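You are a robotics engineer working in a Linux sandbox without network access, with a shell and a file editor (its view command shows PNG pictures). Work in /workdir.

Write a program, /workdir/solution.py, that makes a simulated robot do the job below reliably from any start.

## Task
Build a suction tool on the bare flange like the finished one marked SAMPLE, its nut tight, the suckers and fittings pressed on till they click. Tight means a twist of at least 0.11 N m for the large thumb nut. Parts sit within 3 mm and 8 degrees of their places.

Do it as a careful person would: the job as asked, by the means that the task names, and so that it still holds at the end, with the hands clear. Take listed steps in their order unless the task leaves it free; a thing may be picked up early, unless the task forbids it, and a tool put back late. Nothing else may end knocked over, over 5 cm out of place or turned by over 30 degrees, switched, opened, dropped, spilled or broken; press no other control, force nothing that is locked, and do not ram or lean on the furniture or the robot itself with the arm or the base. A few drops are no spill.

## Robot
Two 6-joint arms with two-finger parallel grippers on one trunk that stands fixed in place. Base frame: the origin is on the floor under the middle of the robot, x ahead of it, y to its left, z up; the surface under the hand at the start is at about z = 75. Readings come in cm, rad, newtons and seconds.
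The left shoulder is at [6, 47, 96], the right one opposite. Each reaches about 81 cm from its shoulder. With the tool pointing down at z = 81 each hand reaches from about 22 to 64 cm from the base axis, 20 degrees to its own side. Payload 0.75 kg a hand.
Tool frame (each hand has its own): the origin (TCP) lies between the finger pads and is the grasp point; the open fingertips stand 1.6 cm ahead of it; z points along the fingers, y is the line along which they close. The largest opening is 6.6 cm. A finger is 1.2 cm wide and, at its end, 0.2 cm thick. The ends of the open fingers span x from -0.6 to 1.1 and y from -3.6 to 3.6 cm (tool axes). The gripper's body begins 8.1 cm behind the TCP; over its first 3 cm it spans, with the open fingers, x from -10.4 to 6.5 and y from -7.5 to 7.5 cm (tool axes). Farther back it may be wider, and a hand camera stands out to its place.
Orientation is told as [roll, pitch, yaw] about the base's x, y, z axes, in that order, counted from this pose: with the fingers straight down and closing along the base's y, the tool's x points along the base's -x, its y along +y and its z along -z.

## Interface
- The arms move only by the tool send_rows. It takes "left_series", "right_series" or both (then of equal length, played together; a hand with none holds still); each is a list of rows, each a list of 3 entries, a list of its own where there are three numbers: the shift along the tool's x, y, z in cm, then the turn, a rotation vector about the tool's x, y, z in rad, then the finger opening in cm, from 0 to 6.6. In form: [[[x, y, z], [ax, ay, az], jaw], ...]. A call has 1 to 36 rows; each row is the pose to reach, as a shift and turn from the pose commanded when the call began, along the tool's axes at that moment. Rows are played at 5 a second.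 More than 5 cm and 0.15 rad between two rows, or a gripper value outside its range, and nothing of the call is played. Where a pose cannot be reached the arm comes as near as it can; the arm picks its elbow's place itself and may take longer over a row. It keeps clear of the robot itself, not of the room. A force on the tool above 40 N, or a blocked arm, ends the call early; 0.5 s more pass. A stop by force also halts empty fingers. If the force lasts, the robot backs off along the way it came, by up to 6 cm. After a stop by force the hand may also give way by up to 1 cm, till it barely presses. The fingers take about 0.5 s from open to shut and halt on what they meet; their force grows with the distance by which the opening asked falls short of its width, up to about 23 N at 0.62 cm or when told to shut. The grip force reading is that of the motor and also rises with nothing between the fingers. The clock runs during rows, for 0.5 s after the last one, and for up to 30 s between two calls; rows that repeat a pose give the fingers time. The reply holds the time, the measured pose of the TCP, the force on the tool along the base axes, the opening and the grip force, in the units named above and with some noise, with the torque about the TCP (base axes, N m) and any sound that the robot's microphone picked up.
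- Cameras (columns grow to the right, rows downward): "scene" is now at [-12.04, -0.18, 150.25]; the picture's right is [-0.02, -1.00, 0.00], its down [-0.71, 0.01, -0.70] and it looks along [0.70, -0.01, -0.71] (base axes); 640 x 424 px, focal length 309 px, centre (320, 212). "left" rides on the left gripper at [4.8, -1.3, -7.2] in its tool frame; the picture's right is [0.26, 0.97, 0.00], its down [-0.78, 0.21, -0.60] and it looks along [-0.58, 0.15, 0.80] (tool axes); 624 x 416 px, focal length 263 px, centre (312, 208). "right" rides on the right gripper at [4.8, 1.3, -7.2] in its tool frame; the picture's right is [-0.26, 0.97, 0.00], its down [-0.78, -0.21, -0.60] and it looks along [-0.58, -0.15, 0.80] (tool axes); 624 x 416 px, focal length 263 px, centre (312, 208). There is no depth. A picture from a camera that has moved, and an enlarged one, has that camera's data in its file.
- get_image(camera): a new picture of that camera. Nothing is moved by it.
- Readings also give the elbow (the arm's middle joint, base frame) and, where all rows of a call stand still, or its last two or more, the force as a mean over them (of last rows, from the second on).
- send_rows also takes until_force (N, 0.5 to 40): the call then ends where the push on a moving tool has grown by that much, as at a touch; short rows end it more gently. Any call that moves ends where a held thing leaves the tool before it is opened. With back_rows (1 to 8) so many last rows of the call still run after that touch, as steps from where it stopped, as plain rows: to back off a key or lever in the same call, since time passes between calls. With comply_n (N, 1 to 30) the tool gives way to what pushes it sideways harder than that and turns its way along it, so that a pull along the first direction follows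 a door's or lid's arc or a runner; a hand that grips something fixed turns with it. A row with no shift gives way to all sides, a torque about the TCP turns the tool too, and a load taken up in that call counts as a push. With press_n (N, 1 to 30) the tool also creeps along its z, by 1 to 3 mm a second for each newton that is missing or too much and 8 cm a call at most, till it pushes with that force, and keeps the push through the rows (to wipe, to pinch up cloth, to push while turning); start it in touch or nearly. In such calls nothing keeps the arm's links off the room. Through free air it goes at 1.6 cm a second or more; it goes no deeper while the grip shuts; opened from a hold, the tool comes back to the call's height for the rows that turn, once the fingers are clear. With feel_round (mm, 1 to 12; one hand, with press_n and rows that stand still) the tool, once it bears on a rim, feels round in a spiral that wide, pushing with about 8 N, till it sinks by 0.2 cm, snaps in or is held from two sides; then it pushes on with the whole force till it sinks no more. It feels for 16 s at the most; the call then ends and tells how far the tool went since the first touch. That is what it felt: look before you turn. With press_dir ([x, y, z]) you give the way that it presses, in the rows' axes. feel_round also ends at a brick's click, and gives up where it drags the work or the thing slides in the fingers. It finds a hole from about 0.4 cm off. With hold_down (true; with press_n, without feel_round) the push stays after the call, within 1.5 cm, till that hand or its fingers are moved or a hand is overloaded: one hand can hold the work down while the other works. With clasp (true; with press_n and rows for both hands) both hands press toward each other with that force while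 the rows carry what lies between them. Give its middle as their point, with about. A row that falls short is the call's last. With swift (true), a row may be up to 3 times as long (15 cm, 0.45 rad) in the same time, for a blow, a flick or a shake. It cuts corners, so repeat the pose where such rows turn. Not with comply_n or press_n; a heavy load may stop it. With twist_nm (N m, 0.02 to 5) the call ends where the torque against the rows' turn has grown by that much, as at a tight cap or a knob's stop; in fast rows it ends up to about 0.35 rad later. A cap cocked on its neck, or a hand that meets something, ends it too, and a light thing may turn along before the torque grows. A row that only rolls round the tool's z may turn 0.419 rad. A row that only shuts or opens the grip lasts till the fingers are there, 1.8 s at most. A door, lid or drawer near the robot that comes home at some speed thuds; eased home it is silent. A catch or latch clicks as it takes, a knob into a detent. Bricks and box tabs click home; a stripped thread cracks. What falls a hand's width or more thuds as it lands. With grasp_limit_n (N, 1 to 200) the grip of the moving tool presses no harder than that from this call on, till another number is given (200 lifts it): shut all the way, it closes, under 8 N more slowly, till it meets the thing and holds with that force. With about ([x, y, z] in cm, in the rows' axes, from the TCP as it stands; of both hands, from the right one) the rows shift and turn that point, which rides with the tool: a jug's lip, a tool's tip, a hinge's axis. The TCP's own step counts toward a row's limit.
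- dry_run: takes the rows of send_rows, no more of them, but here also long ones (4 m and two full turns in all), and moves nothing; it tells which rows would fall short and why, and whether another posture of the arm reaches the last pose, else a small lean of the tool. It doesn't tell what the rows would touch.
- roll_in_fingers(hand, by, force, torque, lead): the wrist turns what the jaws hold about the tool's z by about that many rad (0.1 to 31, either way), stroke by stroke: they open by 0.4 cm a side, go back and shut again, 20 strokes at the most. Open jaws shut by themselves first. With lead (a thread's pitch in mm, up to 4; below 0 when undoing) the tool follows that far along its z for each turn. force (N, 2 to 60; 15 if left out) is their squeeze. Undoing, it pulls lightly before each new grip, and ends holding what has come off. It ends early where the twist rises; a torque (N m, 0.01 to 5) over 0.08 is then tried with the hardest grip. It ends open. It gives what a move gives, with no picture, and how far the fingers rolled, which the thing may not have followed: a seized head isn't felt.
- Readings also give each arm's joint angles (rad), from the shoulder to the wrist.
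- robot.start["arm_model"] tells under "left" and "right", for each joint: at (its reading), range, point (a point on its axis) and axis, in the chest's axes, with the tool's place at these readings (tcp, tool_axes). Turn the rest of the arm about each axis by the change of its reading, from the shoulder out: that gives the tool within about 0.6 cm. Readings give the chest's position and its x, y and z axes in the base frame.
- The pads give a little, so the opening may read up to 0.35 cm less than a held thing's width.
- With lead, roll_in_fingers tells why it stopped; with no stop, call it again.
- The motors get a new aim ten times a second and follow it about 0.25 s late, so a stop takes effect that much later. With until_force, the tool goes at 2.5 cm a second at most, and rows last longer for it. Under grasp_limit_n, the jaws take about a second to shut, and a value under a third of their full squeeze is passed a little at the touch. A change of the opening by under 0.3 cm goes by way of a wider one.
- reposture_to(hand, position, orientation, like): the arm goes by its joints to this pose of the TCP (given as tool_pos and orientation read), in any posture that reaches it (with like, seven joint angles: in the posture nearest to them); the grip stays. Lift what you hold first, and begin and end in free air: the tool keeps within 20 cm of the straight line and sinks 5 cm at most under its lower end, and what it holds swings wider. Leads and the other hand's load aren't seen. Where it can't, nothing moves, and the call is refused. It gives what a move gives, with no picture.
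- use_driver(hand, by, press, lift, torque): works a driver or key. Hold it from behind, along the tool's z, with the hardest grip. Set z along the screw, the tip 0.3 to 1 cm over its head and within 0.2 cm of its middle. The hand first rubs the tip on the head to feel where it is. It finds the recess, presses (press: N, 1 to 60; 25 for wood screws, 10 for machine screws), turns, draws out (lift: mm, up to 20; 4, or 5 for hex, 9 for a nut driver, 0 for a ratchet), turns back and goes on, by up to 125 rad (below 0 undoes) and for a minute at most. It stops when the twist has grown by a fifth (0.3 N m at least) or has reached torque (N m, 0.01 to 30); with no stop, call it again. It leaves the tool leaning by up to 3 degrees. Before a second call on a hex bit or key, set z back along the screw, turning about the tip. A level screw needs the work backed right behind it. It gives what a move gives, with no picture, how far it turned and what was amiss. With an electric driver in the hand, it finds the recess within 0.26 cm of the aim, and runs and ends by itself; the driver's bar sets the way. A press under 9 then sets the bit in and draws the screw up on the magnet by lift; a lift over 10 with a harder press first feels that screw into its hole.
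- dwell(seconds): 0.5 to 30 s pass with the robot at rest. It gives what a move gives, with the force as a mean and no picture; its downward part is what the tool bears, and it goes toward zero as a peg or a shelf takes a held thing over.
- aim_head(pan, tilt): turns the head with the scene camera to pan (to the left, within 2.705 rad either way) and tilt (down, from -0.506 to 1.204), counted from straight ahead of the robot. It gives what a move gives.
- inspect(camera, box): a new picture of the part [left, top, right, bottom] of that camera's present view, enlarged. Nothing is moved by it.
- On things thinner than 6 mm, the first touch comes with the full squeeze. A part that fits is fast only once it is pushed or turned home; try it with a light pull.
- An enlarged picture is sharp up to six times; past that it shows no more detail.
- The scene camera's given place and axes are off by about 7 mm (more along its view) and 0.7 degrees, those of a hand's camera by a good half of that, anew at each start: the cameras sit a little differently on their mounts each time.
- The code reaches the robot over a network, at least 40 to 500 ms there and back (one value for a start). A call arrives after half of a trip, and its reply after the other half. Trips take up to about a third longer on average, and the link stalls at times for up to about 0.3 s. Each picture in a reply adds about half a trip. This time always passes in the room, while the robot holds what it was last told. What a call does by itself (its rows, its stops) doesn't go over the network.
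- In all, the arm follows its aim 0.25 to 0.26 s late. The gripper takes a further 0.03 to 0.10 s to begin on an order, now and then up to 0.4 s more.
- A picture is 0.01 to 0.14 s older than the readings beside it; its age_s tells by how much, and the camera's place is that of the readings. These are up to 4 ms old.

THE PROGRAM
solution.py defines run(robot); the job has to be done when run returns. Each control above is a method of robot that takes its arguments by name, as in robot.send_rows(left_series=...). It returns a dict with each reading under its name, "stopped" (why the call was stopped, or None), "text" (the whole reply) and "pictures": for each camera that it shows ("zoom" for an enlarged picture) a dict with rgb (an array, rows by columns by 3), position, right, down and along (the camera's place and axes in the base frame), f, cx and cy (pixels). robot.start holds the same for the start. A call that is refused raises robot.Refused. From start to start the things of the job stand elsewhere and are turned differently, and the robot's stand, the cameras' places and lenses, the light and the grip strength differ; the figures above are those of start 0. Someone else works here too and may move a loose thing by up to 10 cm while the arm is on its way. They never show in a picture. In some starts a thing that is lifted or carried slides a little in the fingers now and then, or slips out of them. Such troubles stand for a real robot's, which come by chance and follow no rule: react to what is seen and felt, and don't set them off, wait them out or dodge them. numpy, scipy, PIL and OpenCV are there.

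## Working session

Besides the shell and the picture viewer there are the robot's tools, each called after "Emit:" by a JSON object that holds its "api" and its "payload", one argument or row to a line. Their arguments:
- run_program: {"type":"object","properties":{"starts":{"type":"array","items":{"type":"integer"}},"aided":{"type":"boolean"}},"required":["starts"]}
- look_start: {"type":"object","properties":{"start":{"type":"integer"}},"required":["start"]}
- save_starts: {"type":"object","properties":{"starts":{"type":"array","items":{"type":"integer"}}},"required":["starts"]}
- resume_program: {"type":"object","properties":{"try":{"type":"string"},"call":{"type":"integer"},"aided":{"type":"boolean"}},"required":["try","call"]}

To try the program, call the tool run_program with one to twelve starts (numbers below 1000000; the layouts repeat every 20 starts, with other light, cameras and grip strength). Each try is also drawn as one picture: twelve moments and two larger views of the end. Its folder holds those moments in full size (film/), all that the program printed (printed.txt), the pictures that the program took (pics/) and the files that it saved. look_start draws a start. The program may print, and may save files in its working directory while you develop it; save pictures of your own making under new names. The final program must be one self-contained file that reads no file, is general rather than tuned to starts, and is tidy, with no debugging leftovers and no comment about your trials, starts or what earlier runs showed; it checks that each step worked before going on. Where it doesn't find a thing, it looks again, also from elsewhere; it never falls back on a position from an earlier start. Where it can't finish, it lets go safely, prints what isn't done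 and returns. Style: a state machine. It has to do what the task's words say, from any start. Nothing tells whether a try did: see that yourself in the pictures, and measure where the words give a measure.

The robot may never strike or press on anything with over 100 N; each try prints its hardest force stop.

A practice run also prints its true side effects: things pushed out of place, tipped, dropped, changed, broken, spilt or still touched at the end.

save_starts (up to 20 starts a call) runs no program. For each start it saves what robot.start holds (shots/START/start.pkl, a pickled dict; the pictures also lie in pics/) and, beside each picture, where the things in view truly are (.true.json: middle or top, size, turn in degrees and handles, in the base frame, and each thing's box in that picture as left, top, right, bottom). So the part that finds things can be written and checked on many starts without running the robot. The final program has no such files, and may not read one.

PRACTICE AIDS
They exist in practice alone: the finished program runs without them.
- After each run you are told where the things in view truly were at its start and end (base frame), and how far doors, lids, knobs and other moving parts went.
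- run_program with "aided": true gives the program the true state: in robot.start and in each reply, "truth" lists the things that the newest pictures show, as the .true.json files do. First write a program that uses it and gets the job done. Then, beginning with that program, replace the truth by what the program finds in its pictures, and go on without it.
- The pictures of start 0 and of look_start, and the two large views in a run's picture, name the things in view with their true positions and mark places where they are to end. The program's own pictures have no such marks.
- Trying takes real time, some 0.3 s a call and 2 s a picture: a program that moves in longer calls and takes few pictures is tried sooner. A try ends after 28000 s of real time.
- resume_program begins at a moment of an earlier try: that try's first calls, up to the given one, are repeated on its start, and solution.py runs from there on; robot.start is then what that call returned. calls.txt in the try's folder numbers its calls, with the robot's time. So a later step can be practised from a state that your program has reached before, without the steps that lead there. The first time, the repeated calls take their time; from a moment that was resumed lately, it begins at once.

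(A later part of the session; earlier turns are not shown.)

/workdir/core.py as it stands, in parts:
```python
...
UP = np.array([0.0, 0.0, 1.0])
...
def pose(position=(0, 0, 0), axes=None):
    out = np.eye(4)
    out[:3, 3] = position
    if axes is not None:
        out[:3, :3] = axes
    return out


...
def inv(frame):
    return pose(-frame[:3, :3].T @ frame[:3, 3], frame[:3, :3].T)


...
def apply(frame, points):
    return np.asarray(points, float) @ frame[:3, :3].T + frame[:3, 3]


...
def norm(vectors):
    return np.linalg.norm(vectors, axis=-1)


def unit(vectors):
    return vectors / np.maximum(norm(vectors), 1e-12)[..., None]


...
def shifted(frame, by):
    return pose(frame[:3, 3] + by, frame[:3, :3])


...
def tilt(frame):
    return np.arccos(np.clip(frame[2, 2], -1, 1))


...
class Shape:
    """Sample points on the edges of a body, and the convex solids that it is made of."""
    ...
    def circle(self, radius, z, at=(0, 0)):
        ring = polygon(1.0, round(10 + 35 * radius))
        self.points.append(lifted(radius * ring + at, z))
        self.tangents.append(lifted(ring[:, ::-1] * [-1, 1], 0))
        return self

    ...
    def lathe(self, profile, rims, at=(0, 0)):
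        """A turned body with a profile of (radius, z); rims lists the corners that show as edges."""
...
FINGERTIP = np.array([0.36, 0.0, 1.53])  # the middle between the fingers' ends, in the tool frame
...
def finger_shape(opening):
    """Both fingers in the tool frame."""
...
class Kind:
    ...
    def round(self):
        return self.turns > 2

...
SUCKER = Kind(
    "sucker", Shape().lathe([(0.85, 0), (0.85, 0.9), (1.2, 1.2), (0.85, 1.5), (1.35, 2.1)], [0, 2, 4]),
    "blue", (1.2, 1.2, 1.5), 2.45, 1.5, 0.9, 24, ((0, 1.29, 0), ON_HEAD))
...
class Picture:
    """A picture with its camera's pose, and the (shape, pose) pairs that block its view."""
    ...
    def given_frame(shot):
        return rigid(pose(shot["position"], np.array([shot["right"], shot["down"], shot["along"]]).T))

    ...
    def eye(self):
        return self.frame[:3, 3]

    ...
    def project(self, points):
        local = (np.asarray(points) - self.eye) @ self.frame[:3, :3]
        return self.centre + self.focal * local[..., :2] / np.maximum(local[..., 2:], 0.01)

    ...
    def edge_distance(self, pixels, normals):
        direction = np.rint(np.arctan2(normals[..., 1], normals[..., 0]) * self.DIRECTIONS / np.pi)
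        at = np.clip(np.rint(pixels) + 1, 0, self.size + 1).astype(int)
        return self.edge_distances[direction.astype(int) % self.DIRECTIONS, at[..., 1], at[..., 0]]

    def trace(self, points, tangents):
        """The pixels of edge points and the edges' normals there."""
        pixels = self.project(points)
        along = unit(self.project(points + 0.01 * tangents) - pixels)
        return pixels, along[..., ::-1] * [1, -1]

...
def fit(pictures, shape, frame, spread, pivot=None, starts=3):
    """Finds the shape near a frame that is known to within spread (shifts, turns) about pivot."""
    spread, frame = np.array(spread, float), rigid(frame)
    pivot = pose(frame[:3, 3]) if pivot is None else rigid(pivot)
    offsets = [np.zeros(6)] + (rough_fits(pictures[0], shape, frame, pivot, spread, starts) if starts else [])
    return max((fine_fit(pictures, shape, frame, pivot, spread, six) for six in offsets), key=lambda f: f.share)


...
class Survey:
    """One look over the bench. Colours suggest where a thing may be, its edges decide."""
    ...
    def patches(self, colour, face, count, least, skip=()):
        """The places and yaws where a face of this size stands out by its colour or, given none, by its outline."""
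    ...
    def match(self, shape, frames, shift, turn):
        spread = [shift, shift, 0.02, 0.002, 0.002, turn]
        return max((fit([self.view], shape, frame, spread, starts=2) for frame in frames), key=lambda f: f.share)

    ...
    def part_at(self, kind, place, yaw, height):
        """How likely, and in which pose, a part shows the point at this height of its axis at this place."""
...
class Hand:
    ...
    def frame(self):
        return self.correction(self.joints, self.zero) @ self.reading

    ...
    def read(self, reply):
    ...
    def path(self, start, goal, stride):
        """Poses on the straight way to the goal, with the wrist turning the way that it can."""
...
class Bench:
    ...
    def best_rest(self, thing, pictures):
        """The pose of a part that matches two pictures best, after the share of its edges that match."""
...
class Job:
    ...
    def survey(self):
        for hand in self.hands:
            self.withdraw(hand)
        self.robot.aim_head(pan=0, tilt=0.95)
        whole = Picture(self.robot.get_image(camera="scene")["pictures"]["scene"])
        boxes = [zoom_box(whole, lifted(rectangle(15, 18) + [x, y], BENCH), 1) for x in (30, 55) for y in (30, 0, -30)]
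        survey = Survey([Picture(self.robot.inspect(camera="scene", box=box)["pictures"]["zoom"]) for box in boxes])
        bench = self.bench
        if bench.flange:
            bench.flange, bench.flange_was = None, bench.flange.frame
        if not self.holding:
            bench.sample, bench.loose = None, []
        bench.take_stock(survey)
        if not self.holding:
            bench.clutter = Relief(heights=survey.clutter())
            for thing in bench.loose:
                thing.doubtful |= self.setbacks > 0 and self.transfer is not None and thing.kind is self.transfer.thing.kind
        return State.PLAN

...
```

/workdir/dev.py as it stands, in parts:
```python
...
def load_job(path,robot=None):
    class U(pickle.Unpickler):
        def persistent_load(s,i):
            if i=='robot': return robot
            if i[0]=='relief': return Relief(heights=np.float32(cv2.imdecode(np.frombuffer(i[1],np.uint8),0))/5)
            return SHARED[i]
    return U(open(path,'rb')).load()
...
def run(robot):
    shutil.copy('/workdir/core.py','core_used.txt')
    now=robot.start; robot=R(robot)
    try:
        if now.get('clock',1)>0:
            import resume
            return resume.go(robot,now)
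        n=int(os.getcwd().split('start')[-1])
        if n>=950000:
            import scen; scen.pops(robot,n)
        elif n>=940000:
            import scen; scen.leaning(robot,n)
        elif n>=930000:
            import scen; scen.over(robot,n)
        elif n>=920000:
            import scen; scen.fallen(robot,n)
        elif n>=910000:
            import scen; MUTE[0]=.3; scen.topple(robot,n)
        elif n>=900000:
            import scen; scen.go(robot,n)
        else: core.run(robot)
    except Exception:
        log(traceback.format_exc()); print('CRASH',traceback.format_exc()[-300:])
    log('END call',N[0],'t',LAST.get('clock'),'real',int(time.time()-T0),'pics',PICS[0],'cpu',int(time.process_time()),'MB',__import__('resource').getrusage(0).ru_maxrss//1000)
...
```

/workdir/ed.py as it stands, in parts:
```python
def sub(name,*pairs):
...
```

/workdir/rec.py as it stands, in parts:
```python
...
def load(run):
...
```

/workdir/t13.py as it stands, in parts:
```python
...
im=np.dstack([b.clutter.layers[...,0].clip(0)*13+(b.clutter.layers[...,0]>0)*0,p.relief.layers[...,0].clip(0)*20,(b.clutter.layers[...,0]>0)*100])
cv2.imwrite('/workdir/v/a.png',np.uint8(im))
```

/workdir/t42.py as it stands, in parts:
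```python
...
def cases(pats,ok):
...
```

```bash
cd /workdir; cat > t46.py <<'E'
"""collects the views of suckers, on the bench and held"""
import os,sys,glob; os.chdir('/tmp'); sys.path.insert(0,'/workdir')
from dev import *
import dev,rec,re
D=[]
for d in sorted(sum([glob.glob(f'/workdir/runs/{a}*') for a in sys.argv[1:]],[])):
    L=rec.load(d); off=263 if '037' in d else 0
    lines=open(d+'/dev.txt').read().split('\n')
    for i,l in enumerate(lines):
        m=re.match(r'== PICK call (\d+) .* sucker cost',l)
        if not m: continue
        n=int(m[1])
        try: j=load_job(f'{d}/ck/{n}_pick.pkl',None)
        except Exception as e: continue
        h=j.transfer.hand; seq=[]; 
        for x in lines[i+1:]:
            if x.startswith('  release') or x.startswith('== RECOVER'): break
            m=re.match(r'\s+sight (\d+) sucker',x)
            if m: seq.append(('free',int(m[1])))
            m=re.match(r'== SEAT call (\d+)',x)
            if m and not j.pending: seq.append(('held',int(m[1])))
            m=re.match(r'\s+seat (\d+)',x)
            if m: seq.append(('held',int(m[1])-1))
        out=[]; k=n-off
        for what,c in seq:
            c-=off
            for k in range(k+1,c+1):
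                if L[k][0]=='send_rows' and 'clock' in L[k][2]: h.read(L[k][2])
                if L[k][0]=='send_rows' and list(L[k][1].values())[0][-1][2]==0 and not any(o['what']=='grip' for o in out): out.append(dict(what='grip',frame=h.frame))
            if 'zoom' not in L[c][2]['pictures']: break
            shot=L[c][2]['pictures']['zoom']; h.reading=shifted(Picture.given_frame(shot),h.origin)@inv(h.given_mount)
            T=[t for t in L[c][2].get('truth',[]) if 'sucker' in t['name']]
            t=min(T,key=lambda t:norm(t['centre']-apply(h.frame,2*UP)),default=None)
            out.append(dict(what=what,call=c+off,shot=shot,frame=h.frame,mount=h.mount,opening=h.opening,tilt=t and t['tilt']))
        D.append(dict(run=d.split('/')[-1],start=j.transfer.start,seq=out,redo=bool(j.pending)))
pickle.dump(D,open('/workdir/suckers.pkl','wb')); print(len(D),sum(len(x['seq']) for x in D))
E
python3 t46.py 031 032 033 036 037
cat > t47.py <<'E'
import os,sys,pickle; sys.path.insert(0,'/workdir')
from core import *
import rec
np.set_printoptions(precision=3,suppress=True)
D=pickle.load(open('/workdir/suckers.pkl','rb')); ims=[]; R=[]
for x in D[::6]:
    if x['redo'] or tilt(x['start'])>.1: continue
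    f=x['start']
    for o in x['seq']:
        if o['what']!='free': break
        p=Picture(o['shot'],o['frame']@o['mount'],[(finger_shape(round(o['opening'],2)),o['frame'])])
        F=fit([p],SUCKER.shape,f,[.7,.7,.1,.004,.004,1e-4]); f=F.frame
        if F.share<.7: break
        best=(0,)
        S=np.zeros((12,40))
        for a,r in enumerate(np.arange(.26,.5,.02)):
            for b,z in enumerate(np.arange(.8,1.8,.025)):
                s=Shape().circle(r,z); px,nm=p.trace(apply(f,s.points[0]),s.tangents[0]@f[:3,:3].T)
                best=max(best,((1/(1+(p.edge_distance(px,nm)/1.5)**2)).mean(),r,z))
        ang=np.degrees(np.arccos(unit(p.eye-f[:3,3])[2])); R.append((*best,ang))
        c=p.project(apply(f,1.3*UP)).astype(int); im=cv2.getRectSubPix(p.rgb,(170,170),tuple(map(float,c))); ims.append(im[...,::-1])
R=np.array(R); print(R[R[:,0]>.6]); print(np.median(R[R[:,0]>.6],0),len(R))
ims=ims[:32]; cv2.imwrite('/workdir/v/a.png',np.vstack([np.hstack(ims[i:i+8]) for i in range(0,len(ims)-7,8)]))
E
python3 t47.py
```

```text
151 1320
[[ 0.913  0.3    1.25  13.094]
 [ 0.957  0.3    1.25  15.726]
 [ 0.973  0.32   1.225 18.401]
 [ 0.959  0.32   1.225 22.992]
 [ 0.959  0.32   1.25  13.197]
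 [ 0.923  0.32   1.2   16.961]
 [ 0.918  0.32   1.2   29.687]
 [ 0.931  0.32   1.2   38.765]
 [ 0.945  0.32   1.2   17.714]
 [ 0.931  0.32   1.225 23.023]
 [ 0.959  0.32   1.225 17.159]
 [ 0.937  0.32   1.225 21.595]
 [ 0.931  0.32   1.2   32.615]
 [ 0.986  0.32   1.2   39.31 ]
 [ 0.945  0.32   1.225 21.615]
 [ 0.931  0.32   1.225 26.028]
 [ 0.893  0.3    1.25  17.866]
 [ 0.905  0.3    1.25  22.412]
 [ 0.959  0.32   1.2   22.982]
 [ 0.923  0.32   1.225 28.143]
 [ 0.913  0.3    1.2   27.094]
 [ 0.945  0.32   1.225 30.169]
 [ 0.918  0.32   1.225 18.055]
 [ 0.904  0.32   1.225 20.972]
 [ 0.904  0.32   1.25  17.213]
 [ 0.959  0.32   1.225 21.835]
 [ 0.942  0.3    1.225 16.868]
 [ 0.88   0.3    1.25  21.755]
 [ 0.973  0.32   1.225 17.02 ]
 [ 0.959  0.32   1.2   21.671]
 [ 0.959  0.32   1.225 18.663]
 [ 0.937  0.32   1.225 22.453]
 [ 0.942  0.3    1.225 12.722]
 [ 0.937  0.32   1.225 15.746]
 [ 0.928  0.3    1.25  15.276]
 [ 0.945  0.32   1.25  18.225]
 [ 0.876  0.32   1.25  17.51 ]
 [ 0.931  0.32   1.225 22.963]
 [ 0.931  0.32   1.225 22.355]
 [ 0.91   0.32   1.2   28.259]
 [ 0.913  0.3    1.225 16.504]
 [ 0.928  0.3    1.225 21.727]]
[ 0.931  0.32   1.225 21.605] 42
```

View /workdir/v/a.png

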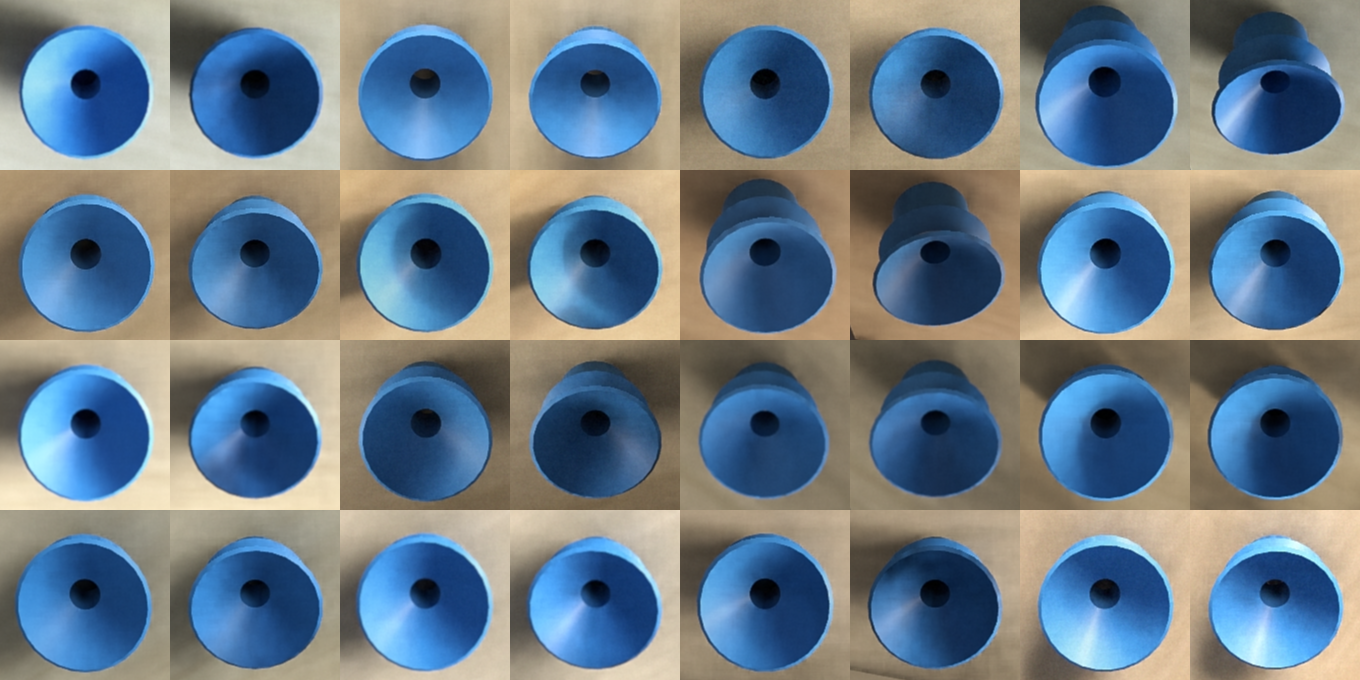

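```bash
cd /workdir; cat > t48.py <<'E'
import os,sys,pickle; os.environ['OMP_NUM_THREADS']='1'; sys.path.insert(0,'/workdir')
from core import *
import rec
cv2.setNumThreads(1)
np.set_printoptions(precision=2,suppress=True,linewidth=200)
class Cup(Shape):
    def hides(self, eye, points, margin=-0.005):
        on_bore = norm(points - 1.2*UP) < 0.4
        at_lip = points + (eye - points) * 0.9 / max(eye[2] - 1.2, 1e-6)
        return super().hides(eye, points, margin) & ~(on_bore & (norm(at_lip[:, :2]) < 1.25))
prof=[(0.85, 0), (0.85, 0.9), (1.2, 1.2), (0.85, 1.5), (1.35, 2.1)]
SH=[Shape().lathe(prof,[0,2,4]),Cup().lathe(prof,[0,2,4]).circle(.32,1.2),Cup().lathe(prof,[0,2,4]).circle(.32,1.2).circle(1.25,2.1)]
D=pickle.load(open('/workdir/suckers.pkl','rb')); R=[]
def held(p,o,shape,prior):
    pivot,fits=pose(apply(o['frame'],FINGERTIP-SUCKER.depth*UP),prior[:3,:3]),[]
    for slide,swing in ((0.15, 0.06), (0.5, 0.2), (0.6, 0.6)):
        fits.append(fit([p],shape,prior,[slide,.08,slide,.03,swing,1e-4],pivot)); F=max(fits,key=lambda x:x.share)
        if F.share>.65: break
    return F
for x in D[int(sys.argv[1])::2]:
    if tilt(x['start'])>.5: continue
    fs=[x['start']]*len(SH); gs=None
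    for o in x['seq']:
        if o['what']=='grip':
            gs=[inv(o['frame'])@f for f in fs]; gs=[shifted(h,apply(h,SUCKER.grip*UP)*[0,-1,0]) for h in gs]; continue
        p=Picture(o['shot'],o['frame']@o['mount'],[(finger_shape(round(o['opening'],2)),o['frame'])])
        if o['what']=='free': fs=[fit([p],s,f,[.7,.7,.06,.004,.004,1e-4]).frame for s,f in zip(SH,fs)]; continue
        if gs is None: break
        F=[held(p,o,s,o['frame']@g) for s,g in zip(SH,gs)]; gs=[inv(o['frame'])@f.frame for f in F]
        if o['tilt'] is not None: R.append((x['run'],o['call'],o['tilt'],[np.degrees(tilt(f.frame)) for f in F],[f.share for f in F],[f.frame[2,3] for f in F]))
pickle.dump(R,open(f'/tmp/r{sys.argv[1]}.pkl','wb'))
E
time (python3 t48.py 0 & python3 t48.py 1; wait)
cat > t49.py <<'E'
import pickle,numpy as np
np.set_printoptions(precision=2,suppress=True,linewidth=200)
R=pickle.load(open('/tmp/r0.pkl','rb'))+pickle.load(open('/tmp/r1.pkl','rb'))
T=np.array([r[2] for r in R]); M=np.array([r[3] for r in R]); S=np.array([r[4] for r in R]); Z=np.array([r[5] for r in R]); E=M-T[:,None]
print(len(R),'rms',np.sqrt((E**2).mean(0)),'>2.5',(abs(E)>2.5).mean(0)*100,'max',abs(E).max(0),'share',S.mean(0),S.min(0),'dz',(Z-Z[:,:1]).mean(0),(Z-Z[:,:1]).std(0))
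for i in np.argsort(-abs(E[:,-1]))[:10]: print(R[i][:3],M[i],S[i])
E
python3 t49.py
```

```text
904 rms [1.02 1.06 0.49] >2.5 [4.42 5.86 0.  ] max [7.11 6.24 1.91] share [0.82 0.84 0.72] [0.66 0.68 0.57] dz [0.   0.01 0.15] [0.   0.05 0.1 ]
('031_start53', 538, 4) [5.64 3.08 5.91] [0.86 0.87 0.71]
('036_start74', 479, 4) [5.6  5.33 5.79] [0.9  0.92 0.68]
('031_start53', 535, 4) [5.56 2.69 5.64] [0.88 0.88 0.72]
('036_start62', 469, 2) [2.64 3.02 3.54] [0.94 0.93 0.66]
('033_start71', 466, 3) [1.27 1.51 1.47] [0.76 0.78 0.65]
('036_start62', 472, 2) [2.63 3.   3.47] [0.91 0.91 0.65]
('031_start56', 554, 17) [15.55 16.84 15.71] [0.83 0.88 0.68]
('036_start74', 468, 2) [4.07 2.74 3.21] [0.85 0.89 0.67]
('032_start940001', 438, 2) [3.22 3.17 3.2 ] [0.79 0.79 0.68]
('031_start53', 524, 3) [4.59 1.08 4.18] [0.85 0.84 0.7 ]
real	1m57.099s
user	3m39.084s
sys	0m1.214s
```

```bash
cd /workdir; sed -i "s/tilt=t and t\['tilt'\]/tilt=t and t['tilt'],z=t and t['centre'][2]/" t46.py; python3 t46.py 031 032 033 036 037
python3 - <<'E'
import re
s=open('t48.py').read()
s=re.sub(r"SH=\[.*\n","SH=[Shape().lathe(prof,[0,2,4]),Shape().lathe(prof,[0,2,4]).circle(1.25,2.1),Cup().lathe(prof,[0,2,4]).circle(.32,1.2).circle(1.27,2.1),Cup().lathe(prof[:-1]+[(1.35,2.0),(1.35,2.1)],[0,2,4,5]).circle(.32,1.2),Cup().lathe(prof,[0,2,4]).circle(.32,1.2).circle(1.25,2.1)]\n",s,1)
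s=s.replace("[f.frame[2,3] for f in F]","[apply(f.frame,1.05*UP)[2]-o['z'] for f in F]")
open('t48.py','w').write(s)
s=open('t49.py').read().replace("(Z-Z[:,:1])","Z"); open('t49.py','w').write(s)
E
time (python3 t48.py 0 & python3 t48.py 1; wait); python3 t49.py
python3 - <<'E'
import rec,cv2,numpy as np
L=rec.load('runs/037_start62'); ims=[]
for c in (374,376,417):
    im=cv2.imread(L[c][2]['pictures']['zoom']['file']); h,w=im.shape[:2]; ims.append(cv2.resize(im[h//2-90:h//2+80,w//2-85:w//2+85],(440,440),interpolation=cv2.INTER_CUBIC))
cv2.imwrite('v/a.png',np.hstack(ims))
E
```

```text
151 1320
904 rms [1.02 0.55 0.6  1.15 0.49] >2.5 [4.42 0.11 0.11 6.86 0.  ] max [7.11 2.81 3.51 4.97 1.91] share [0.82 0.71 0.75 0.77 0.72] [0.66 0.53 0.59 0.64 0.57] dz [-0.13  0.08 -0.04 -0.13  0.01] [0.09 0.1  0.08 0.09 0.11]
('031_start53', 538, 4) [5.64 5.4  6.46 2.96 5.91] [0.86 0.67 0.75 0.82 0.71]
('036_start74', 479, 4) [5.6  6.23 4.49 5.4  5.79] [0.9  0.64 0.73 0.89 0.68]
('031_start53', 535, 4) [5.56 5.33 6.32 2.64 5.64] [0.88 0.69 0.74 0.84 0.72]
('036_start62', 469, 2) [2.64 3.28 2.55 2.69 3.54] [0.94 0.61 0.68 0.9  0.66]
('033_start71', 466, 3) [1.27 1.6  0.97 4.9  1.47] [0.76 0.61 0.71 0.77 0.65]
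('036_start62', 472, 2) [2.63 3.32 2.55 2.58 3.47] [0.91 0.6  0.66 0.89 0.65]
('031_start56', 554, 17) [15.55 17.01 16.31 12.03 15.71] [0.83 0.7  0.72 0.77 0.68]
('036_start74', 468, 2) [4.07 3.68 1.91 3.72 3.21] [0.85 0.64 0.71 0.84 0.67]
('032_start940001', 438, 2) [3.22 2.97 3.39 3.29 3.2 ] [0.79 0.64 0.71 0.73 0.68]
('031_start53', 524, 3) [4.59 4.05 4.92 1.66 4.18] [0.85 0.69 0.75 0.83 0.7 ]<stdin>:3: DeprecationWarning: 'count' is passed as positional argument

real	3m55.373s
user	7m7.015s
sys	0m4.008s
```

View /workdir/v/a.png

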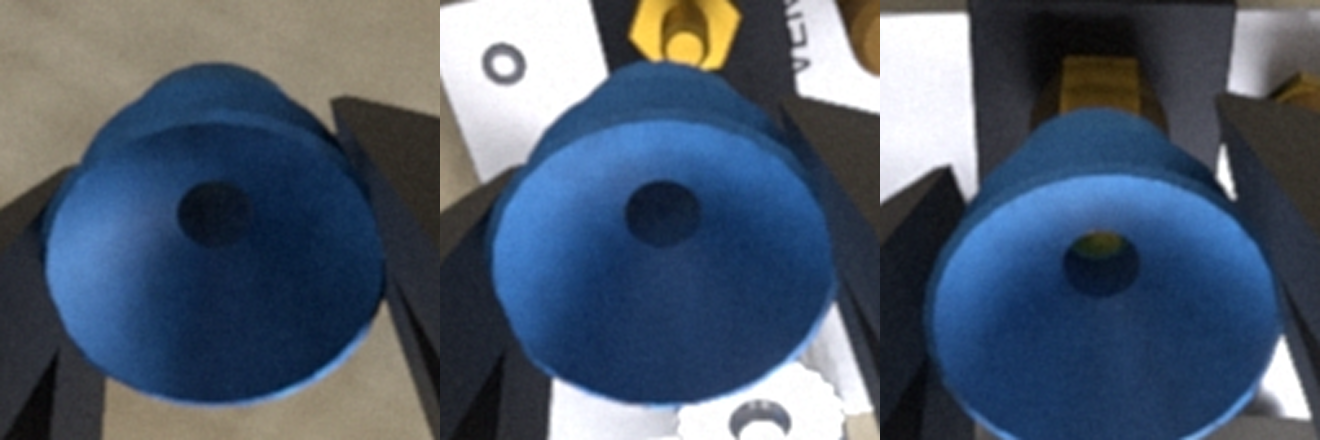

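```bash
cd /workdir; python3 - <<'E'
import re
s=open('t48.py').read()
s=re.sub(r"SH=\[.*\n","SH=[Shape().lathe(prof[:-1]+[(1.35,z),(r,2.1)],[0,2,4,5]) for r,z in ((1.27,2.06),(1.27,2.03),(1.29,2.0),(1.27,2.0),(1.25,2.04))]+[Cup().lathe(prof[:-1]+[(1.35,2.04),(1.27,2.1)],[0,2,4,5]).circle(.32,1.2)]\n",s,count=1)
open('t48.py','w').write(s)
E
time (python3 t48.py 0 & python3 t48.py 1; wait); python3 t49.py
```

```text
904 rms [0.71 0.73 1.1  0.72 0.6  0.73] >2.5 [0.55 0.22 1.77 0.44 0.22 0.11] max [3.47 2.66 3.62 3.63 2.85 2.58] share [0.79 0.8  0.8  0.8  0.74 0.81] [0.62 0.66 0.59 0.53 0.58 0.65] dz [ 0.    0.01 -0.01  0.03  0.06  0.  ] [0.07 0.08 0.09 0.08 0.08 0.07]
('031_start53', 538, 4) [6.76 6.66 7.2  6.55 6.62 6.58] [0.8  0.82 0.86 0.84 0.76 0.83]
('031_start53', 535, 4) [6.61 6.56 7.3  6.46 6.41 6.48] [0.81 0.85 0.86 0.86 0.77 0.85]
('033_start65', 394, 8) [8.22 8.36 8.82 8.36 7.93 5.63] [0.87 0.86 0.86 0.82 0.82 0.65]
('033_start71', 466, 3) [0.98 0.74 0.71 0.76 1.53 0.74] [0.74 0.77 0.77 0.78 0.68 0.79]
('031_start53', 524, 3) [5.23 5.29 6.3  5.24 4.58 5.17] [0.81 0.84 0.86 0.85 0.75 0.84]
('033_start63', 468, 2) [3.7  3.76 4.32 3.86 3.18 3.93] [0.77 0.8  0.83 0.83 0.71 0.81]
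('036_start62', 443, 10) [7.44 7.54 7.35 7.44 7.15 8.09] [0.68 0.7  0.77 0.72 0.61 0.7 ]
('033_start71', 470, 3) [1.3  1.02 0.69 1.12 1.94 1.12] [0.7  0.74 0.76 0.75 0.65 0.77]
('036_start62', 458, 4) [2.32 2.25 0.38 0.93 2.42 2.12] [0.66 0.69 0.75 0.68 0.59 0.67]
('031_start56', 619, 12) [ 8.53 11.36  8.98  8.37 10.21 10.14] [0.63 0.69 0.59 0.53 0.71 0.67]
real	3m45.480s
user	7m6.300s
sys	0m4.150s
```

```bash
cd /workdir; free -g | head -2; cat > t50.py <<'E'
exec(open('/workdir/t48.py').read().split('for x in D[')[0])
def mk(v):
    rb,zb,rr,zr,rw,zw,zo,ri=v
    return Shape().lathe([(rb,0),(rb,zb),(rr,zr),(rw,zw),(1.35,zo),(ri,2.1)],[0,2,4,5])
v=np.array([.85,.9,1.2,1.2,.85,1.5,2.04,1.27]); s=mk(v); P=[]; rng=np.random.default_rng(0)
for x in D:
    if tilt(x['start'])>.5: continue
    f=x['start']; g=None; pick=rng.integers(3,7)
    for i,o in enumerate(x['seq'][:pick+1]):
        if o['what']=='grip':
            g=inv(o['frame'])@f; g=shifted(g,apply(g,SUCKER.grip*UP)*[0,-1,0]); continue
        p=Picture(o['shot'],o['frame']@o['mount'],[(finger_shape(round(o['opening'],2)),o['frame'])])
        if o['what']=='free': f=fit([p],s,f,[.7,.7,.06,.004,.004,1e-4]).frame; continue
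        if g is None: break
        F=held(p,o,s,o['frame']@g); g=inv(o['frame'])@F.frame
        if i==pick and o['tilt'] is not None:
            p.__dict__['edge_distances']=np.float16(p.edge_distances); del p.__dict__['gradient']; P.append((p,F.frame,o))
print(len(P))
def score(v):
    s=mk(v); F=[fit([p],s,f,[.15,.08,.15,.03,.06,1e-4],pose(apply(o['frame'],FINGERTIP-SUCKER.depth*UP),f[:3,:3]),0) for p,f,o in P]
    E=np.array([np.degrees(tilt(a.frame))-o['tilt'] for a,(p,f,o) in zip(F,P)]); Z=np.array([apply(a.frame,1.05*UP)[2]-o['z'] for a,(p,f,o) in zip(F,P)])
    return np.mean([a.share for a in F]),np.sqrt((E**2).mean()),Z.mean(),Z.std()
best=score(v); print(v,best,flush=True)
for step in (1,1,.5,.5):
    for k,d in enumerate([.04,.1,.04,.05,.08,.08,.03,.016]):
        for sg in (1,-1):
            w=v.copy(); w[k]+=sg*d*step; sc=score(w)
            if sc[0]>best[0]: v,best=w,sc; break
    print(v.round(3).tolist(),np.round(best,3).tolist(),flush=True)
E
time python3 t50.py
```

```text
               total        used        free      shared  buff/cache   available
Mem:               3           0           2           0           0           3
132
[0.85 0.9  1.2  1.2  0.85 1.5  2.04 1.27] (np.float64(0.8007528790641817), np.float64(0.7567727076938914), np.float64(0.018734297374599862), np.float64(0.07249031984182494))
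[0.85, 0.9, 1.2, 1.15, 0.93, 1.5, 2.01, 1.286] [0.825, 0.93, 0.0, 0.084]
[0.85, 0.9, 1.2, 1.15, 0.93, 1.5, 2.01, 1.286] [0.825, 0.93, 0.0, 0.084]
[0.85, 0.95, 1.2, 1.15, 0.89, 1.5, 2.025, 1.286] [0.826, 0.897, -0.007, 0.082]
[0.85, 1.0, 1.2, 1.15, 0.89, 1.5, 2.025, 1.286] [0.826, 0.897, -0.007, 0.082]
real	2m22.820s
user	2m21.258s
sys	0m1.404s
```

```bash
cd /workdir; cat > e1.py <<'E'
from ed import sub
sub('b', '''    "sucker", Shape().lathe([(0.85, 0), (0.85, 0.9), (1.2, 1.2), (0.85, 1.5), (1.35, 2.1)], [0, 2, 4]),
''','''    "sucker", Shape().lathe([(0.85, 0), (0.85, 0.9), (1.2, 1.2), (0.85, 1.5), (1.35, 2.05), (1.265, 2.1)], [0, 2, 4, 5]),
''')
sub('g','''        if self.height > 0.25:
            hand.clicked = False''','''        if self.height > 0.45:
            hand.clicked = False''')
E
python3 e1.py; sed -i '/sucker on the/s/6\.3\]/6.44]/' src/b_shapes.py; grep -n "6\.44" src/*; ./build.sh; grep -l "Survey(" t*.py; cat src/d_survey.py | sed -n 1,200p
```

```text
src/b_shapes.py:297:    Step("first sucker on the black arm", SUCKER, pose([PIN_SPAN, 0, 6.44]), (0.8,), True, BLACK_ON),
src/b_shapes.py:298:    Step("second sucker on the black arm", SUCKER, pose([-PIN_SPAN, 0, 6.44]), (0.8,), True, BLACK_ON),
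src/b_shapes.py:299:    Step("first sucker on the white arm", SUCKER, pose([0, PIN_SPAN, 6.44]), (0.8,), True, WHITE_ON),
src/b_shapes.py:300:    Step("second sucker on the white arm", SUCKER, pose([0, -PIN_SPAN, 6.44]), (0.8,), True, WHITE_ON),
t21.py
t22.py
t28.py
t29.py
t30.py
t31.py
t33.py
t7.py
# ---------------------------------------------------------------- finding things on the bench

NEAR, FAR, SIDE = 12.0, 76.0, 52.0  # the part of the bench that is searched and mapped
FARTHEST = 65.0                     # how far ahead a thing can lie and still be taken
CELL = 0.2


def disc(radius):
    return cv2.getStructuringElement(cv2.MORPH_ELLIPSE, (2 * round(radius) + 1,) * 2)


def top_view(pictures, cell):
    """Pictures taken from one place, joined as if the camera looked straight down at the bench."""
    eye, size = pictures[0].eye, (round(2 * SIDE / cell), round((FAR - NEAR) / cell))
    total = np.zeros((size[1], size[0], 4), np.float32)
    view = Picture({"rgb": total[..., :3], "f": (eye[2] - BENCH) / cell, "cx": (SIDE - eye[1]) / cell,
                    "cy": (FAR - eye[0]) / cell}, pose(eye, [[0, -1, 0], [-1, 0, 0], [0, 0, -1]]),
                   pictures[0].blockers + [(ROBOT_DECK, pose())])
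    for picture in pictures:
        weight = np.outer(np.hanning(picture.size[1]), np.hanning(picture.size[0]))[..., None]
        back = picture.lens @ picture.frame[:3, :3].T @ view.frame[:3, :3] @ np.linalg.inv(view.lens)
        total += cv2.warpPerspective(np.float32(np.dstack([picture.rgb * weight, weight])), back, size,
                                     flags=cv2.INTER_LINEAR | cv2.WARP_INVERSE_MAP)
    view.rgb = np.uint8(total[..., :3] / np.maximum(total[..., 3:], 1e-9) + 0.4)
    return view


class Survey:
    """One look over the bench. Colours suggest where a thing may be, its edges decide."""

    def __init__(self, pictures):
        self.view, self.map = top_view(pictures, 0.08), top_view(pictures, CELL)
        self.known = cv2.dilate(np.uint8(self.map.rgb.max(2) == 0), disc(2))
        for shape, frame in self.view.blockers:
            self.known |= self.silhouette(shape, frame, 0.3)
        self.cells = self.map.at_height(np.stack(np.meshgrid(*map(np.arange, self.map.size)), -1), BENCH)
        self.in_reach = self.cells[..., 0] < FARTHEST
        small = cv2.resize(self.view.rgb, tuple(self.map.size), interpolation=cv2.INTER_AREA)
        tones = cv2.transform(np.log(cv2.GaussianBlur(np.float32(small), (0, 0), 0.5) + 6),
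                              np.float32([[1 / 3, 1 / 3, 1 / 3], [1, -1, 0], [0, 1, -1]]))
        wood = np.median(tones[tones[..., 0] > np.percentile(tones[..., 0], 98) - 0.5], 0)
        for _ in range(2):
            like = np.float32((abs(tones - wood) < [0.7, 0.07, 0.1]).all(2))[..., None]
            near = cv2.blur(cv2.blur(np.dstack([(tones - wood) * like, like]), (41, 41)), (41, 41))
            wood = wood + near[..., :3] / (near[..., 3:] + 0.02)
        light, red, yellow = np.moveaxis(tones - wood, 2, 0)
        warm = red + yellow
        self.wooden = ((warm > -0.12) | (small[..., 0] > 250)) & (warm < 0.7) & (light > -1.6)
        self.bare, self.dim = self.wooden & (warm < 0.22) & (light > -1.1), light < -0.3
        self.colours = {
            "blue": ramp(warm, -0.5, -0.9),
            "red": ramp(red, 0.4, 0.8) * ramp(yellow, 0.5, 0.3),
            "orange": ramp(red, 0.28, 0.4) * ramp(yellow, 0.1, 0.25) * ramp(red, 1.2, 1.0),
            "brass": ramp(yellow, 0.2, 0.42) * ramp(red, 0.45, 0.35),
            "yellow": ramp(yellow, 0.55, 0.8),
            "grey": ramp(warm, -0.07, -0.16) * ramp(warm, -0.7, -0.5) * ramp(light, -1.5, -1.1),
            "black": ramp(light, -0.9, -1.4),
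            "any": np.float32(~self.bare),
        }

    def silhouette(self, shape, frame, margin=0.0):
        mask = np.zeros_like(self.known)
        for corners in shape.solids:
            pixels = np.rint(self.map.project(apply(frame, corners)).clip(-9999, 9999))
            cv2.fillConvexPoly(mask, cv2.convexHull(np.int32(pixels)), 1)
        return cv2.dilate(mask, disc(margin / CELL))

    def note(self, shape, frame):
        """Takes a known thing out of the further search."""
        self.known |= self.silhouette(shape, frame, 0.4)
        self.view.blockers.append((shape, frame))

    @cached_property
    def edge_field(self):
        """The edges on the map, as vectors with twice the angle that they face."""
        angle, strength = self.view.gradient
        field = np.dstack([np.cos(2 * angle), np.sin(2 * angle)]) * ramp(strength, 0.1, 0.3)[..., None]
        return cv2.resize(field, tuple(self.map.size), interpolation=cv2.INTER_AREA) * (1 - self.known)[..., None]

    def outlined(self, out):
        """How well the edges round each place follow an outline, given by the distances from it."""
        rim, angle = abs(out - 0.05) < 0.17, 2 * np.arctan2(*np.gradient(out))
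        return sum(cv2.filter2D(self.edge_field[..., index], -1, np.float32(part * rim / rim.sum()))
                   for index, part in enumerate((np.cos(angle), np.sin(angle))))

    def patches(self, colour, face, count, least, skip=()):
        """The places and yaws where a face of this size stands out by its colour or, given none, by its outline."""
        reach = int((np.hypot(*face[:2]) + 1.5) / CELL)
        x, y = np.mgrid[reach:-reach - 1:-1, reach:-reach - 1:-1] * CELL
        yaws = [0.0] if face[0] == face[1] else np.linspace(0, np.pi, 24 if colour else 48, endpoint=False)
        scores = []
        for yaw in yaws:
            out = np.maximum(abs(x * np.cos(yaw) + y * np.sin(yaw)) - face[0],
                             abs(y * np.cos(yaw) - x * np.sin(yaw)) - face[1])
            inside, ring = (np.float32(mask / mask.sum()) for mask in (out < 0.01, (out > 0.5) & (out < 1.2)))
            if colour:
                score = cv2.filter2D(self.colours[colour] * (1 - self.known), -1, inside - ring)
            else:
                score = self.outlined(out if len(yaws) > 1 else np.hypot(x, y) - face[0])
            scores.append(score * ramp(cv2.filter2D(np.float32(self.bare), -1, ring), 0.15, 0.7))
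        best = np.max(scores, 0) * self.in_reach
        for place in skip:
            cv2.circle(best, np.int32(self.map.project(place)), int(1.5 / CELL), 0, -1)
        for _ in range(count):
            _, score, _, pixel = cv2.minMaxLoc(best)
            if score < least:
                return
            yield self.map.at_height(pixel, BENCH + face[2]), yaws[np.argmax([s[pixel[::-1]] for s in scores])]
            cv2.circle(best, pixel, int(1.6 * face[0] / CELL), 0, -1)

    def match(self, shape, frames, shift, turn):
        spread = [shift, shift, 0.02, 0.002, 0.002, turn]
        return max((fit([self.view], shape, frame, spread, starts=2) for frame in frames), key=lambda f: f.share)

    def find_sample(self):
        for label, yaw in self.patches("yellow", (5.5, 1.2, SAMPLE_LABEL[2]), 4, 0.04):
            frame = on_bench(label, yaw - np.pi) @ pose(SAMPLE_LABEL * [-1, -1, 0])
            found = self.match(SAMPLE, [frame], 0.6, 0.08)
            if found.share > 0.3 and found.matched > 150:
                self.note(SAMPLE, found.frame)
                return found.frame
        return None

    def find_flange(self, kind, shape, last):
        """The flange, which with the parts on it has this shape, and may have stayed at its last pose."""
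        def guesses():
            if last is not None:
                yield [levelled(last)]
            for colour, ways in (("grey", 4), (None, 4), ("any", 20)):
                for place, yaw in self.patches(colour, kind.face, 4, 0.15):
                    yield [on_bench(place, yaw + way * 2 * np.pi / ways) for way in range(ways)]

        for frames in guesses():
            found = self.match(shape, frames, 0.8, 0.12)
            found = self.match(shape, [found.frame, found.frame @ pose(axes=rot(np.pi * UP))], 0.1, 0.02)
            if found.share > 0.4:
                self.note(shape, found.frame)
                return Thing(kind, shape, found.frame)
        return None

    def find_parts(self, kind, wanted, skip):
        """Up to so many loose parts of a kind, standing or lying, away from the places to skip."""
        finds = []
        cues = list(zip(kind.colours.split(), (kind.face[2], kind.middle[2]))) + [(None, kind.face[2])] * kind.pale
        for colour, height in cues:
            for place, yaw in self.patches(colour, kind.face, wanted + 3, 0.2, skip):
                if sum(score > 0.55 and not thing.doubtful for score, thing in finds) < wanted:
                    score, thing = self.part_at(kind, place, yaw, height)
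                    others = [other.middle for _, other in finds] + skip
                    if score > 0.4 and all(norm(thing.middle - other) > 1.2 for other in others):
                        finds.append((score, thing))
        things = [thing for _, thing in sorted(finds, key=lambda find: -find[0])[:wanted]]
        for thing in things:
            self.note(kind.shape, thing.frame)
        return things

    def part_at(self, kind, place, yaw, height):
        """How likely, and in which pose, a part shows the point at this height of its axis at this place."""
        options = []
        for frames, turn in kind.ways_to_rest(place, yaw):
            marks = [apply(frame, height * UP) for frame in frames]
            frames = [shifted(frame, self.map.at_height(self.map.project(place), mark[2]) - mark)
                      for frame, mark in zip(frames, marks)]
            found = self.match(kind.shape, frames, 0.3, turn)
            fallen = tilt(found.frame) > 0.5
            score = self.likeness(kind, found) - 0.05 * fallen
            options.append((score, Thing(kind, kind.shape, found.frame, fallen or score < 0.5)))
            if score > 0.65:
                break
        return max(options, key=lambda option: option[0])

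    def likeness(self, kind, found):
        """The share of matching edges, less where the colour is missing or no bare bench lies around."""
        inside = self.silhouette(kind.shape, found.frame)
        ring = cv2.dilate(inside, disc(6)) > (cv2.dilate(inside, disc(2)) | self.known)
        if not inside.any() or not ring.any():
            return 0.0
        shade = (sum(self.colours[colour] for colour in kind.colours.split()) * (1 - self.known))[inside > 0].mean()
        return found.share * ramp(self.bare[ring].mean(), 0.1, 0.35) * max(ramp(shade, 0.02, 0.1), 0.85 * kind.pale)

    def clutter(self):
        """How high unknown things may stand on each cell of the map; cells off the bench count as taken."""
        def filled(mask, gap):
            closed = cv2.morphologyEx(np.uint8(mask) & (1 - self.known), cv2.MORPH_CLOSE, disc(gap))
            return cv2.morphologyEx(closed & (1 - self.known), cv2.MORPH_OPEN, disc(3))

        outlines = cv2.findContours(filled(self.bare, 0), cv2.RETR_EXTERNAL, cv2.CHAIN_APPROX_SIMPLE)[0]
        bench = cv2.fillConvexPoly(0 * self.known, cv2.convexHull(max(outlines, key=cv2.contourArea)), 1)
        sharp = cv2.resize(cv2.dilate(self.view.gradient[1], disc(1)), tuple(self.map.size)) > 0.13
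        tops, sides = filled(~self.wooden, 1) & bench, filled(~self.bare | self.dim | sharp, 9) & bench
        column, heights = sides.copy(), 1.2 * np.float32(filled(~self.bare, 3) & bench)
        heights[(heights == 0) & (cv2.erode(bench, disc(1.6 / CELL)) == 0)] = 0.2
        for height in range(2, 14):
            pixels = np.float32(self.map.project(self.cells + height * UP))
            column &= cv2.remap(sides, pixels, None, cv2.INTER_NEAREST)
            heights[column & cv2.remap(tops, pixels, None, cv2.INTER_NEAREST) > 0] = height
        heights[self.cells[..., 0] < ROBOT_DECK.corners[:, 0].max()] = 11
        return heights
```

```bash
cd /workdir; ls runs | grep "start9[0-3]" | tr '\n' ' '; cat > t51.py <<'E'
import sys; sys.argv=sys.argv[:]
from t42 import *
old=Shape().lathe([(0.85, 0), (0.85, 0.9), (1.2, 1.2), (0.85, 1.5), (1.35, 2.1)], [0, 2, 4])
for d,n,j,t,P,T in cases(sys.argv[1:],lambda k:k is SUCKER):
    o=[]
    for s in (old,SUCKER.shape):
        t.shape=s; sh,f=j.bench.best_rest(t,P); o+=['%.2f %3d'%(sh,np.degrees(tilt(f)))]
    print(d,n,T and T['tilt'],*o,sep=' | ',flush=True)
E
time (python3 t51.py '01*_start9' '02*_start9' > /tmp/o1 & python3 t51.py '03[0-3]' > /tmp/o2; wait); cat /tmp/o1 /tmp/o2 | awk -F' [|] ' '{k=$3; split($4,a," "); split($5,b," "); printf "%s:%s/%s>%s/%s  ", k,a[1],a[2],b[1],b[2]}'
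```

```text
019_start900000 019_start900002 019_start900007 020_start910000 020_start910003 020_start910005 020_start910018 020_start910019 021_start910000 026_start920004 026_start930002 026_start930005 026_start930008 026_start930009 027_start920001 027_start920006 027_start920012 028_start920006 028_start920012 75:0.87/74>0.76/73  75:0.89/74>0.74/74  0:0.87/0>0.80/0  75:0.88/74>0.72/73  75:0.80/74>0.70/73  0:0.83/0>0.75/0  75:0.90/73>0.74/73  0:0.91/0>0.79/0  None:0.04/73>0.06/73  75:0.71/75>0.64/76  75:0.72/75>0.65/75  75:0.74/74>0.66/74  0:0.89/0>0.79/0  0:0.91/0>0.79/0  0:0.87/0>0.76/0  0:0.93/0>0.82/0  0:0.90/0>0.82/0  0:0.90/0>0.81/0  0:0.84/0>0.77/0  0:0.74/0>0.71/0  0:0.84/0>0.76/0  0:0.90/0>0.83/0  
real	1m23.756s
user	2m19.502s
sys	0m1.066s
```

```bash
cd /workdir; cat > t52.py <<'E'
import os,sys,glob; os.environ['OMP_NUM_THREADS']='1'
from core import *
import rec
cv2.setNumThreads(1)
old=replace(SUCKER,shape=Shape().lathe([(0.85, 0), (0.85, 0.9), (1.2, 1.2), (0.85, 1.5), (1.35, 2.1)], [0, 2, 4]))
for d in sorted(sum([glob.glob(f'/workdir/runs/{a}*') for a in sys.argv[1:]],[])):
    L=rec.load(d); idx=[i for i,l in enumerate(L) if l[0]=='aim_head']
    fallen=lambda i:any('sucker' in t['name'] and t['tilt']>30 for k in range(i+1,i+8) for t in L[k][2].get('truth',[]))
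    for i in [i for i in idx if fallen(i)][:3] if 'start9' in d else idx[:1]:
        s=Survey([Picture(L[k][2]['pictures']['zoom']) for k in range(i+2,i+8)])
        T=[t for k in range(i+1,i+8) for t in L[k][2].get('truth',[]) if 'sucker' in t['name'] and t['centre'][2]<78]
        for place,yaw in s.patches('blue',SUCKER.face,8,.2):
            t=[t for t in T if norm(t['centre'][:2]-place[:2])<2.7]
            if t: print(t[0]['tilt'],*['%.2f/%d'%(a,np.degrees(tilt(b.frame))) for a,b in (s.part_at(k,place,yaw,1.5) for k in (old,SUCKER))],sep=':',end='  ',flush=True)
E
time (python3 t52.py '01*_start9' '02[0-6]_start9[13]' > /tmp/o1 & python3 t52.py 033 > /tmp/o2; wait); cat /tmp/o1; echo; cat /tmp/o2
```

```text
180:0.79/179:0.79/179  75:0.64/73:0.74/73  75:0.74/73:0.78/73  180:0.44/0:0.48/0  180:0.79/179:0.80/179  75:0.63/73:0.73/73  75:0.73/73:0.79/73  180:0.41/0:0.46/0  180:0.79/179:0.80/179  75:0.63/73:0.73/73  75:0.73/73:0.78/73  180:0.42/0:0.47/0  75:0.66/73:0.72/73  180:0.66/73:0.75/179  75:0.65/73:0.65/73  75:0.65/73:0.66/73  180:0.33/0:0.39/0  180:0.32/73:0.36/73  75:0.66/73:0.72/73  180:0.74/179:0.75/179  75:0.64/73:0.67/73  75:0.65/73:0.66/73  180:0.34/0:0.40/0  180:0.29/73:0.35/73  75:0.65/73:0.72/73  180:0.75/179:0.76/179  75:0.64/73:0.67/73  75:0.64/73:0.66/73  180:0.34/0:0.40/0  180:0.29/73:0.35/73  75:0.68/73:0.75/73  180:0.77/179:0.79/179  180:0.83/179:0.84/179  180:0.70/179:0.72/179  180:0.75/179:0.77/179  180:0.42/0:0.47/0  75:0.67/73:0.74/73  180:0.77/179:0.79/179  180:0.84/179:0.85/179  180:0.70/179:0.71/179  180:0.76/179:0.78/179  180:0.43/0:0.47/0  75:0.68/73:0.75/73  180:0.77/179:0.79/179  180:0.83/179:0.84/179  180:0.71/179:0.73/179  180:0.75/179:0.77/179  180:0.43/0:0.47/0  75:0.61/73:0.71/73  75:0.62/73:0.70/73  75:0.62/73:0.71/73  0:0.67/0:0.75/0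  75:0.65/73:0.71/73  75:0.70/73:0.75/73  75:0.71/73:0.77/73  0:0.74/0:0.79/0  0:0.29/179:0.29/179  0:0.88/0:0.85/0  0:0.84/0:0.86/0  75:0.68/73:0.66/73  
0:0.81/0:0.80/0  0:0.82/0:0.81/0  0:0.83/0:0.81/0  0:0.34/0:0.28/0  0:0.79/0:0.80/0  0:0.78/0:0.81/0  0:0.79/0:0.81/0  0:0.82/0:0.84/0  0:0.80/0:0.83/0  0:0.75/0:0.79/0  0:0.75/0:0.80/0  0:0.79/0:0.83/0  0:0.40/73:0.50/73  0:0.42/73:0.53/73  0:0.77/0:0.80/0  0:0.81/0:0.82/0  0:0.81/0:0.80/0  0:0.82/0:0.79/0  0:0.27/0:0.30/179  0:0.29/73:0.31/73  0:0.80/0:0.84/0  0:0.81/0:0.85/0  0:0.81/0:0.82/0  0:0.46/0:0.62/0  0:0.37/73:0.42/73  0:0.75/0:0.78/0  0:0.72/0:0.80/0  0:0.64/0:0.75/0  0:0.69/0:0.79/0  0:0.77/0:0.82/0  0:0.77/0:0.81/0  0:0.80/0:0.84/0  0:0.82/0:0.84/0  0:0.24/0:0.28/0  0:0.79/0:0.80/0  0:0.76/0:0.80/0  0:0.82/0:0.83/0  0:0.82/0:0.82/0  0:0.31/0:0.31/0  0:0.71/0:0.79/0  0:0.69/0:0.79/0  0:0.75/0:0.81/0  0:0.77/0:0.81/0  0:0.31/179:0.33/73  0:0.30/73:0.28/73  0:0.78/0:0.80/0  0:0.68/0:0.76/0  0:0.74/0:0.80/0  0:0.69/0:0.78/0  0:0.80/0:0.83/0  0:0.79/0:0.84/0  0:0.80/0:0.85/0  0:0.78/0:0.82/0  0:0.67/0:0.77/0  0:0.71/0:0.79/0  0:0.70/0:0.78/0  0:0.72/0:0.81/0  0:0.37/73:0.50/73  
real	1m25.423s
user	1m48.496s
sys	0m1.006s
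```

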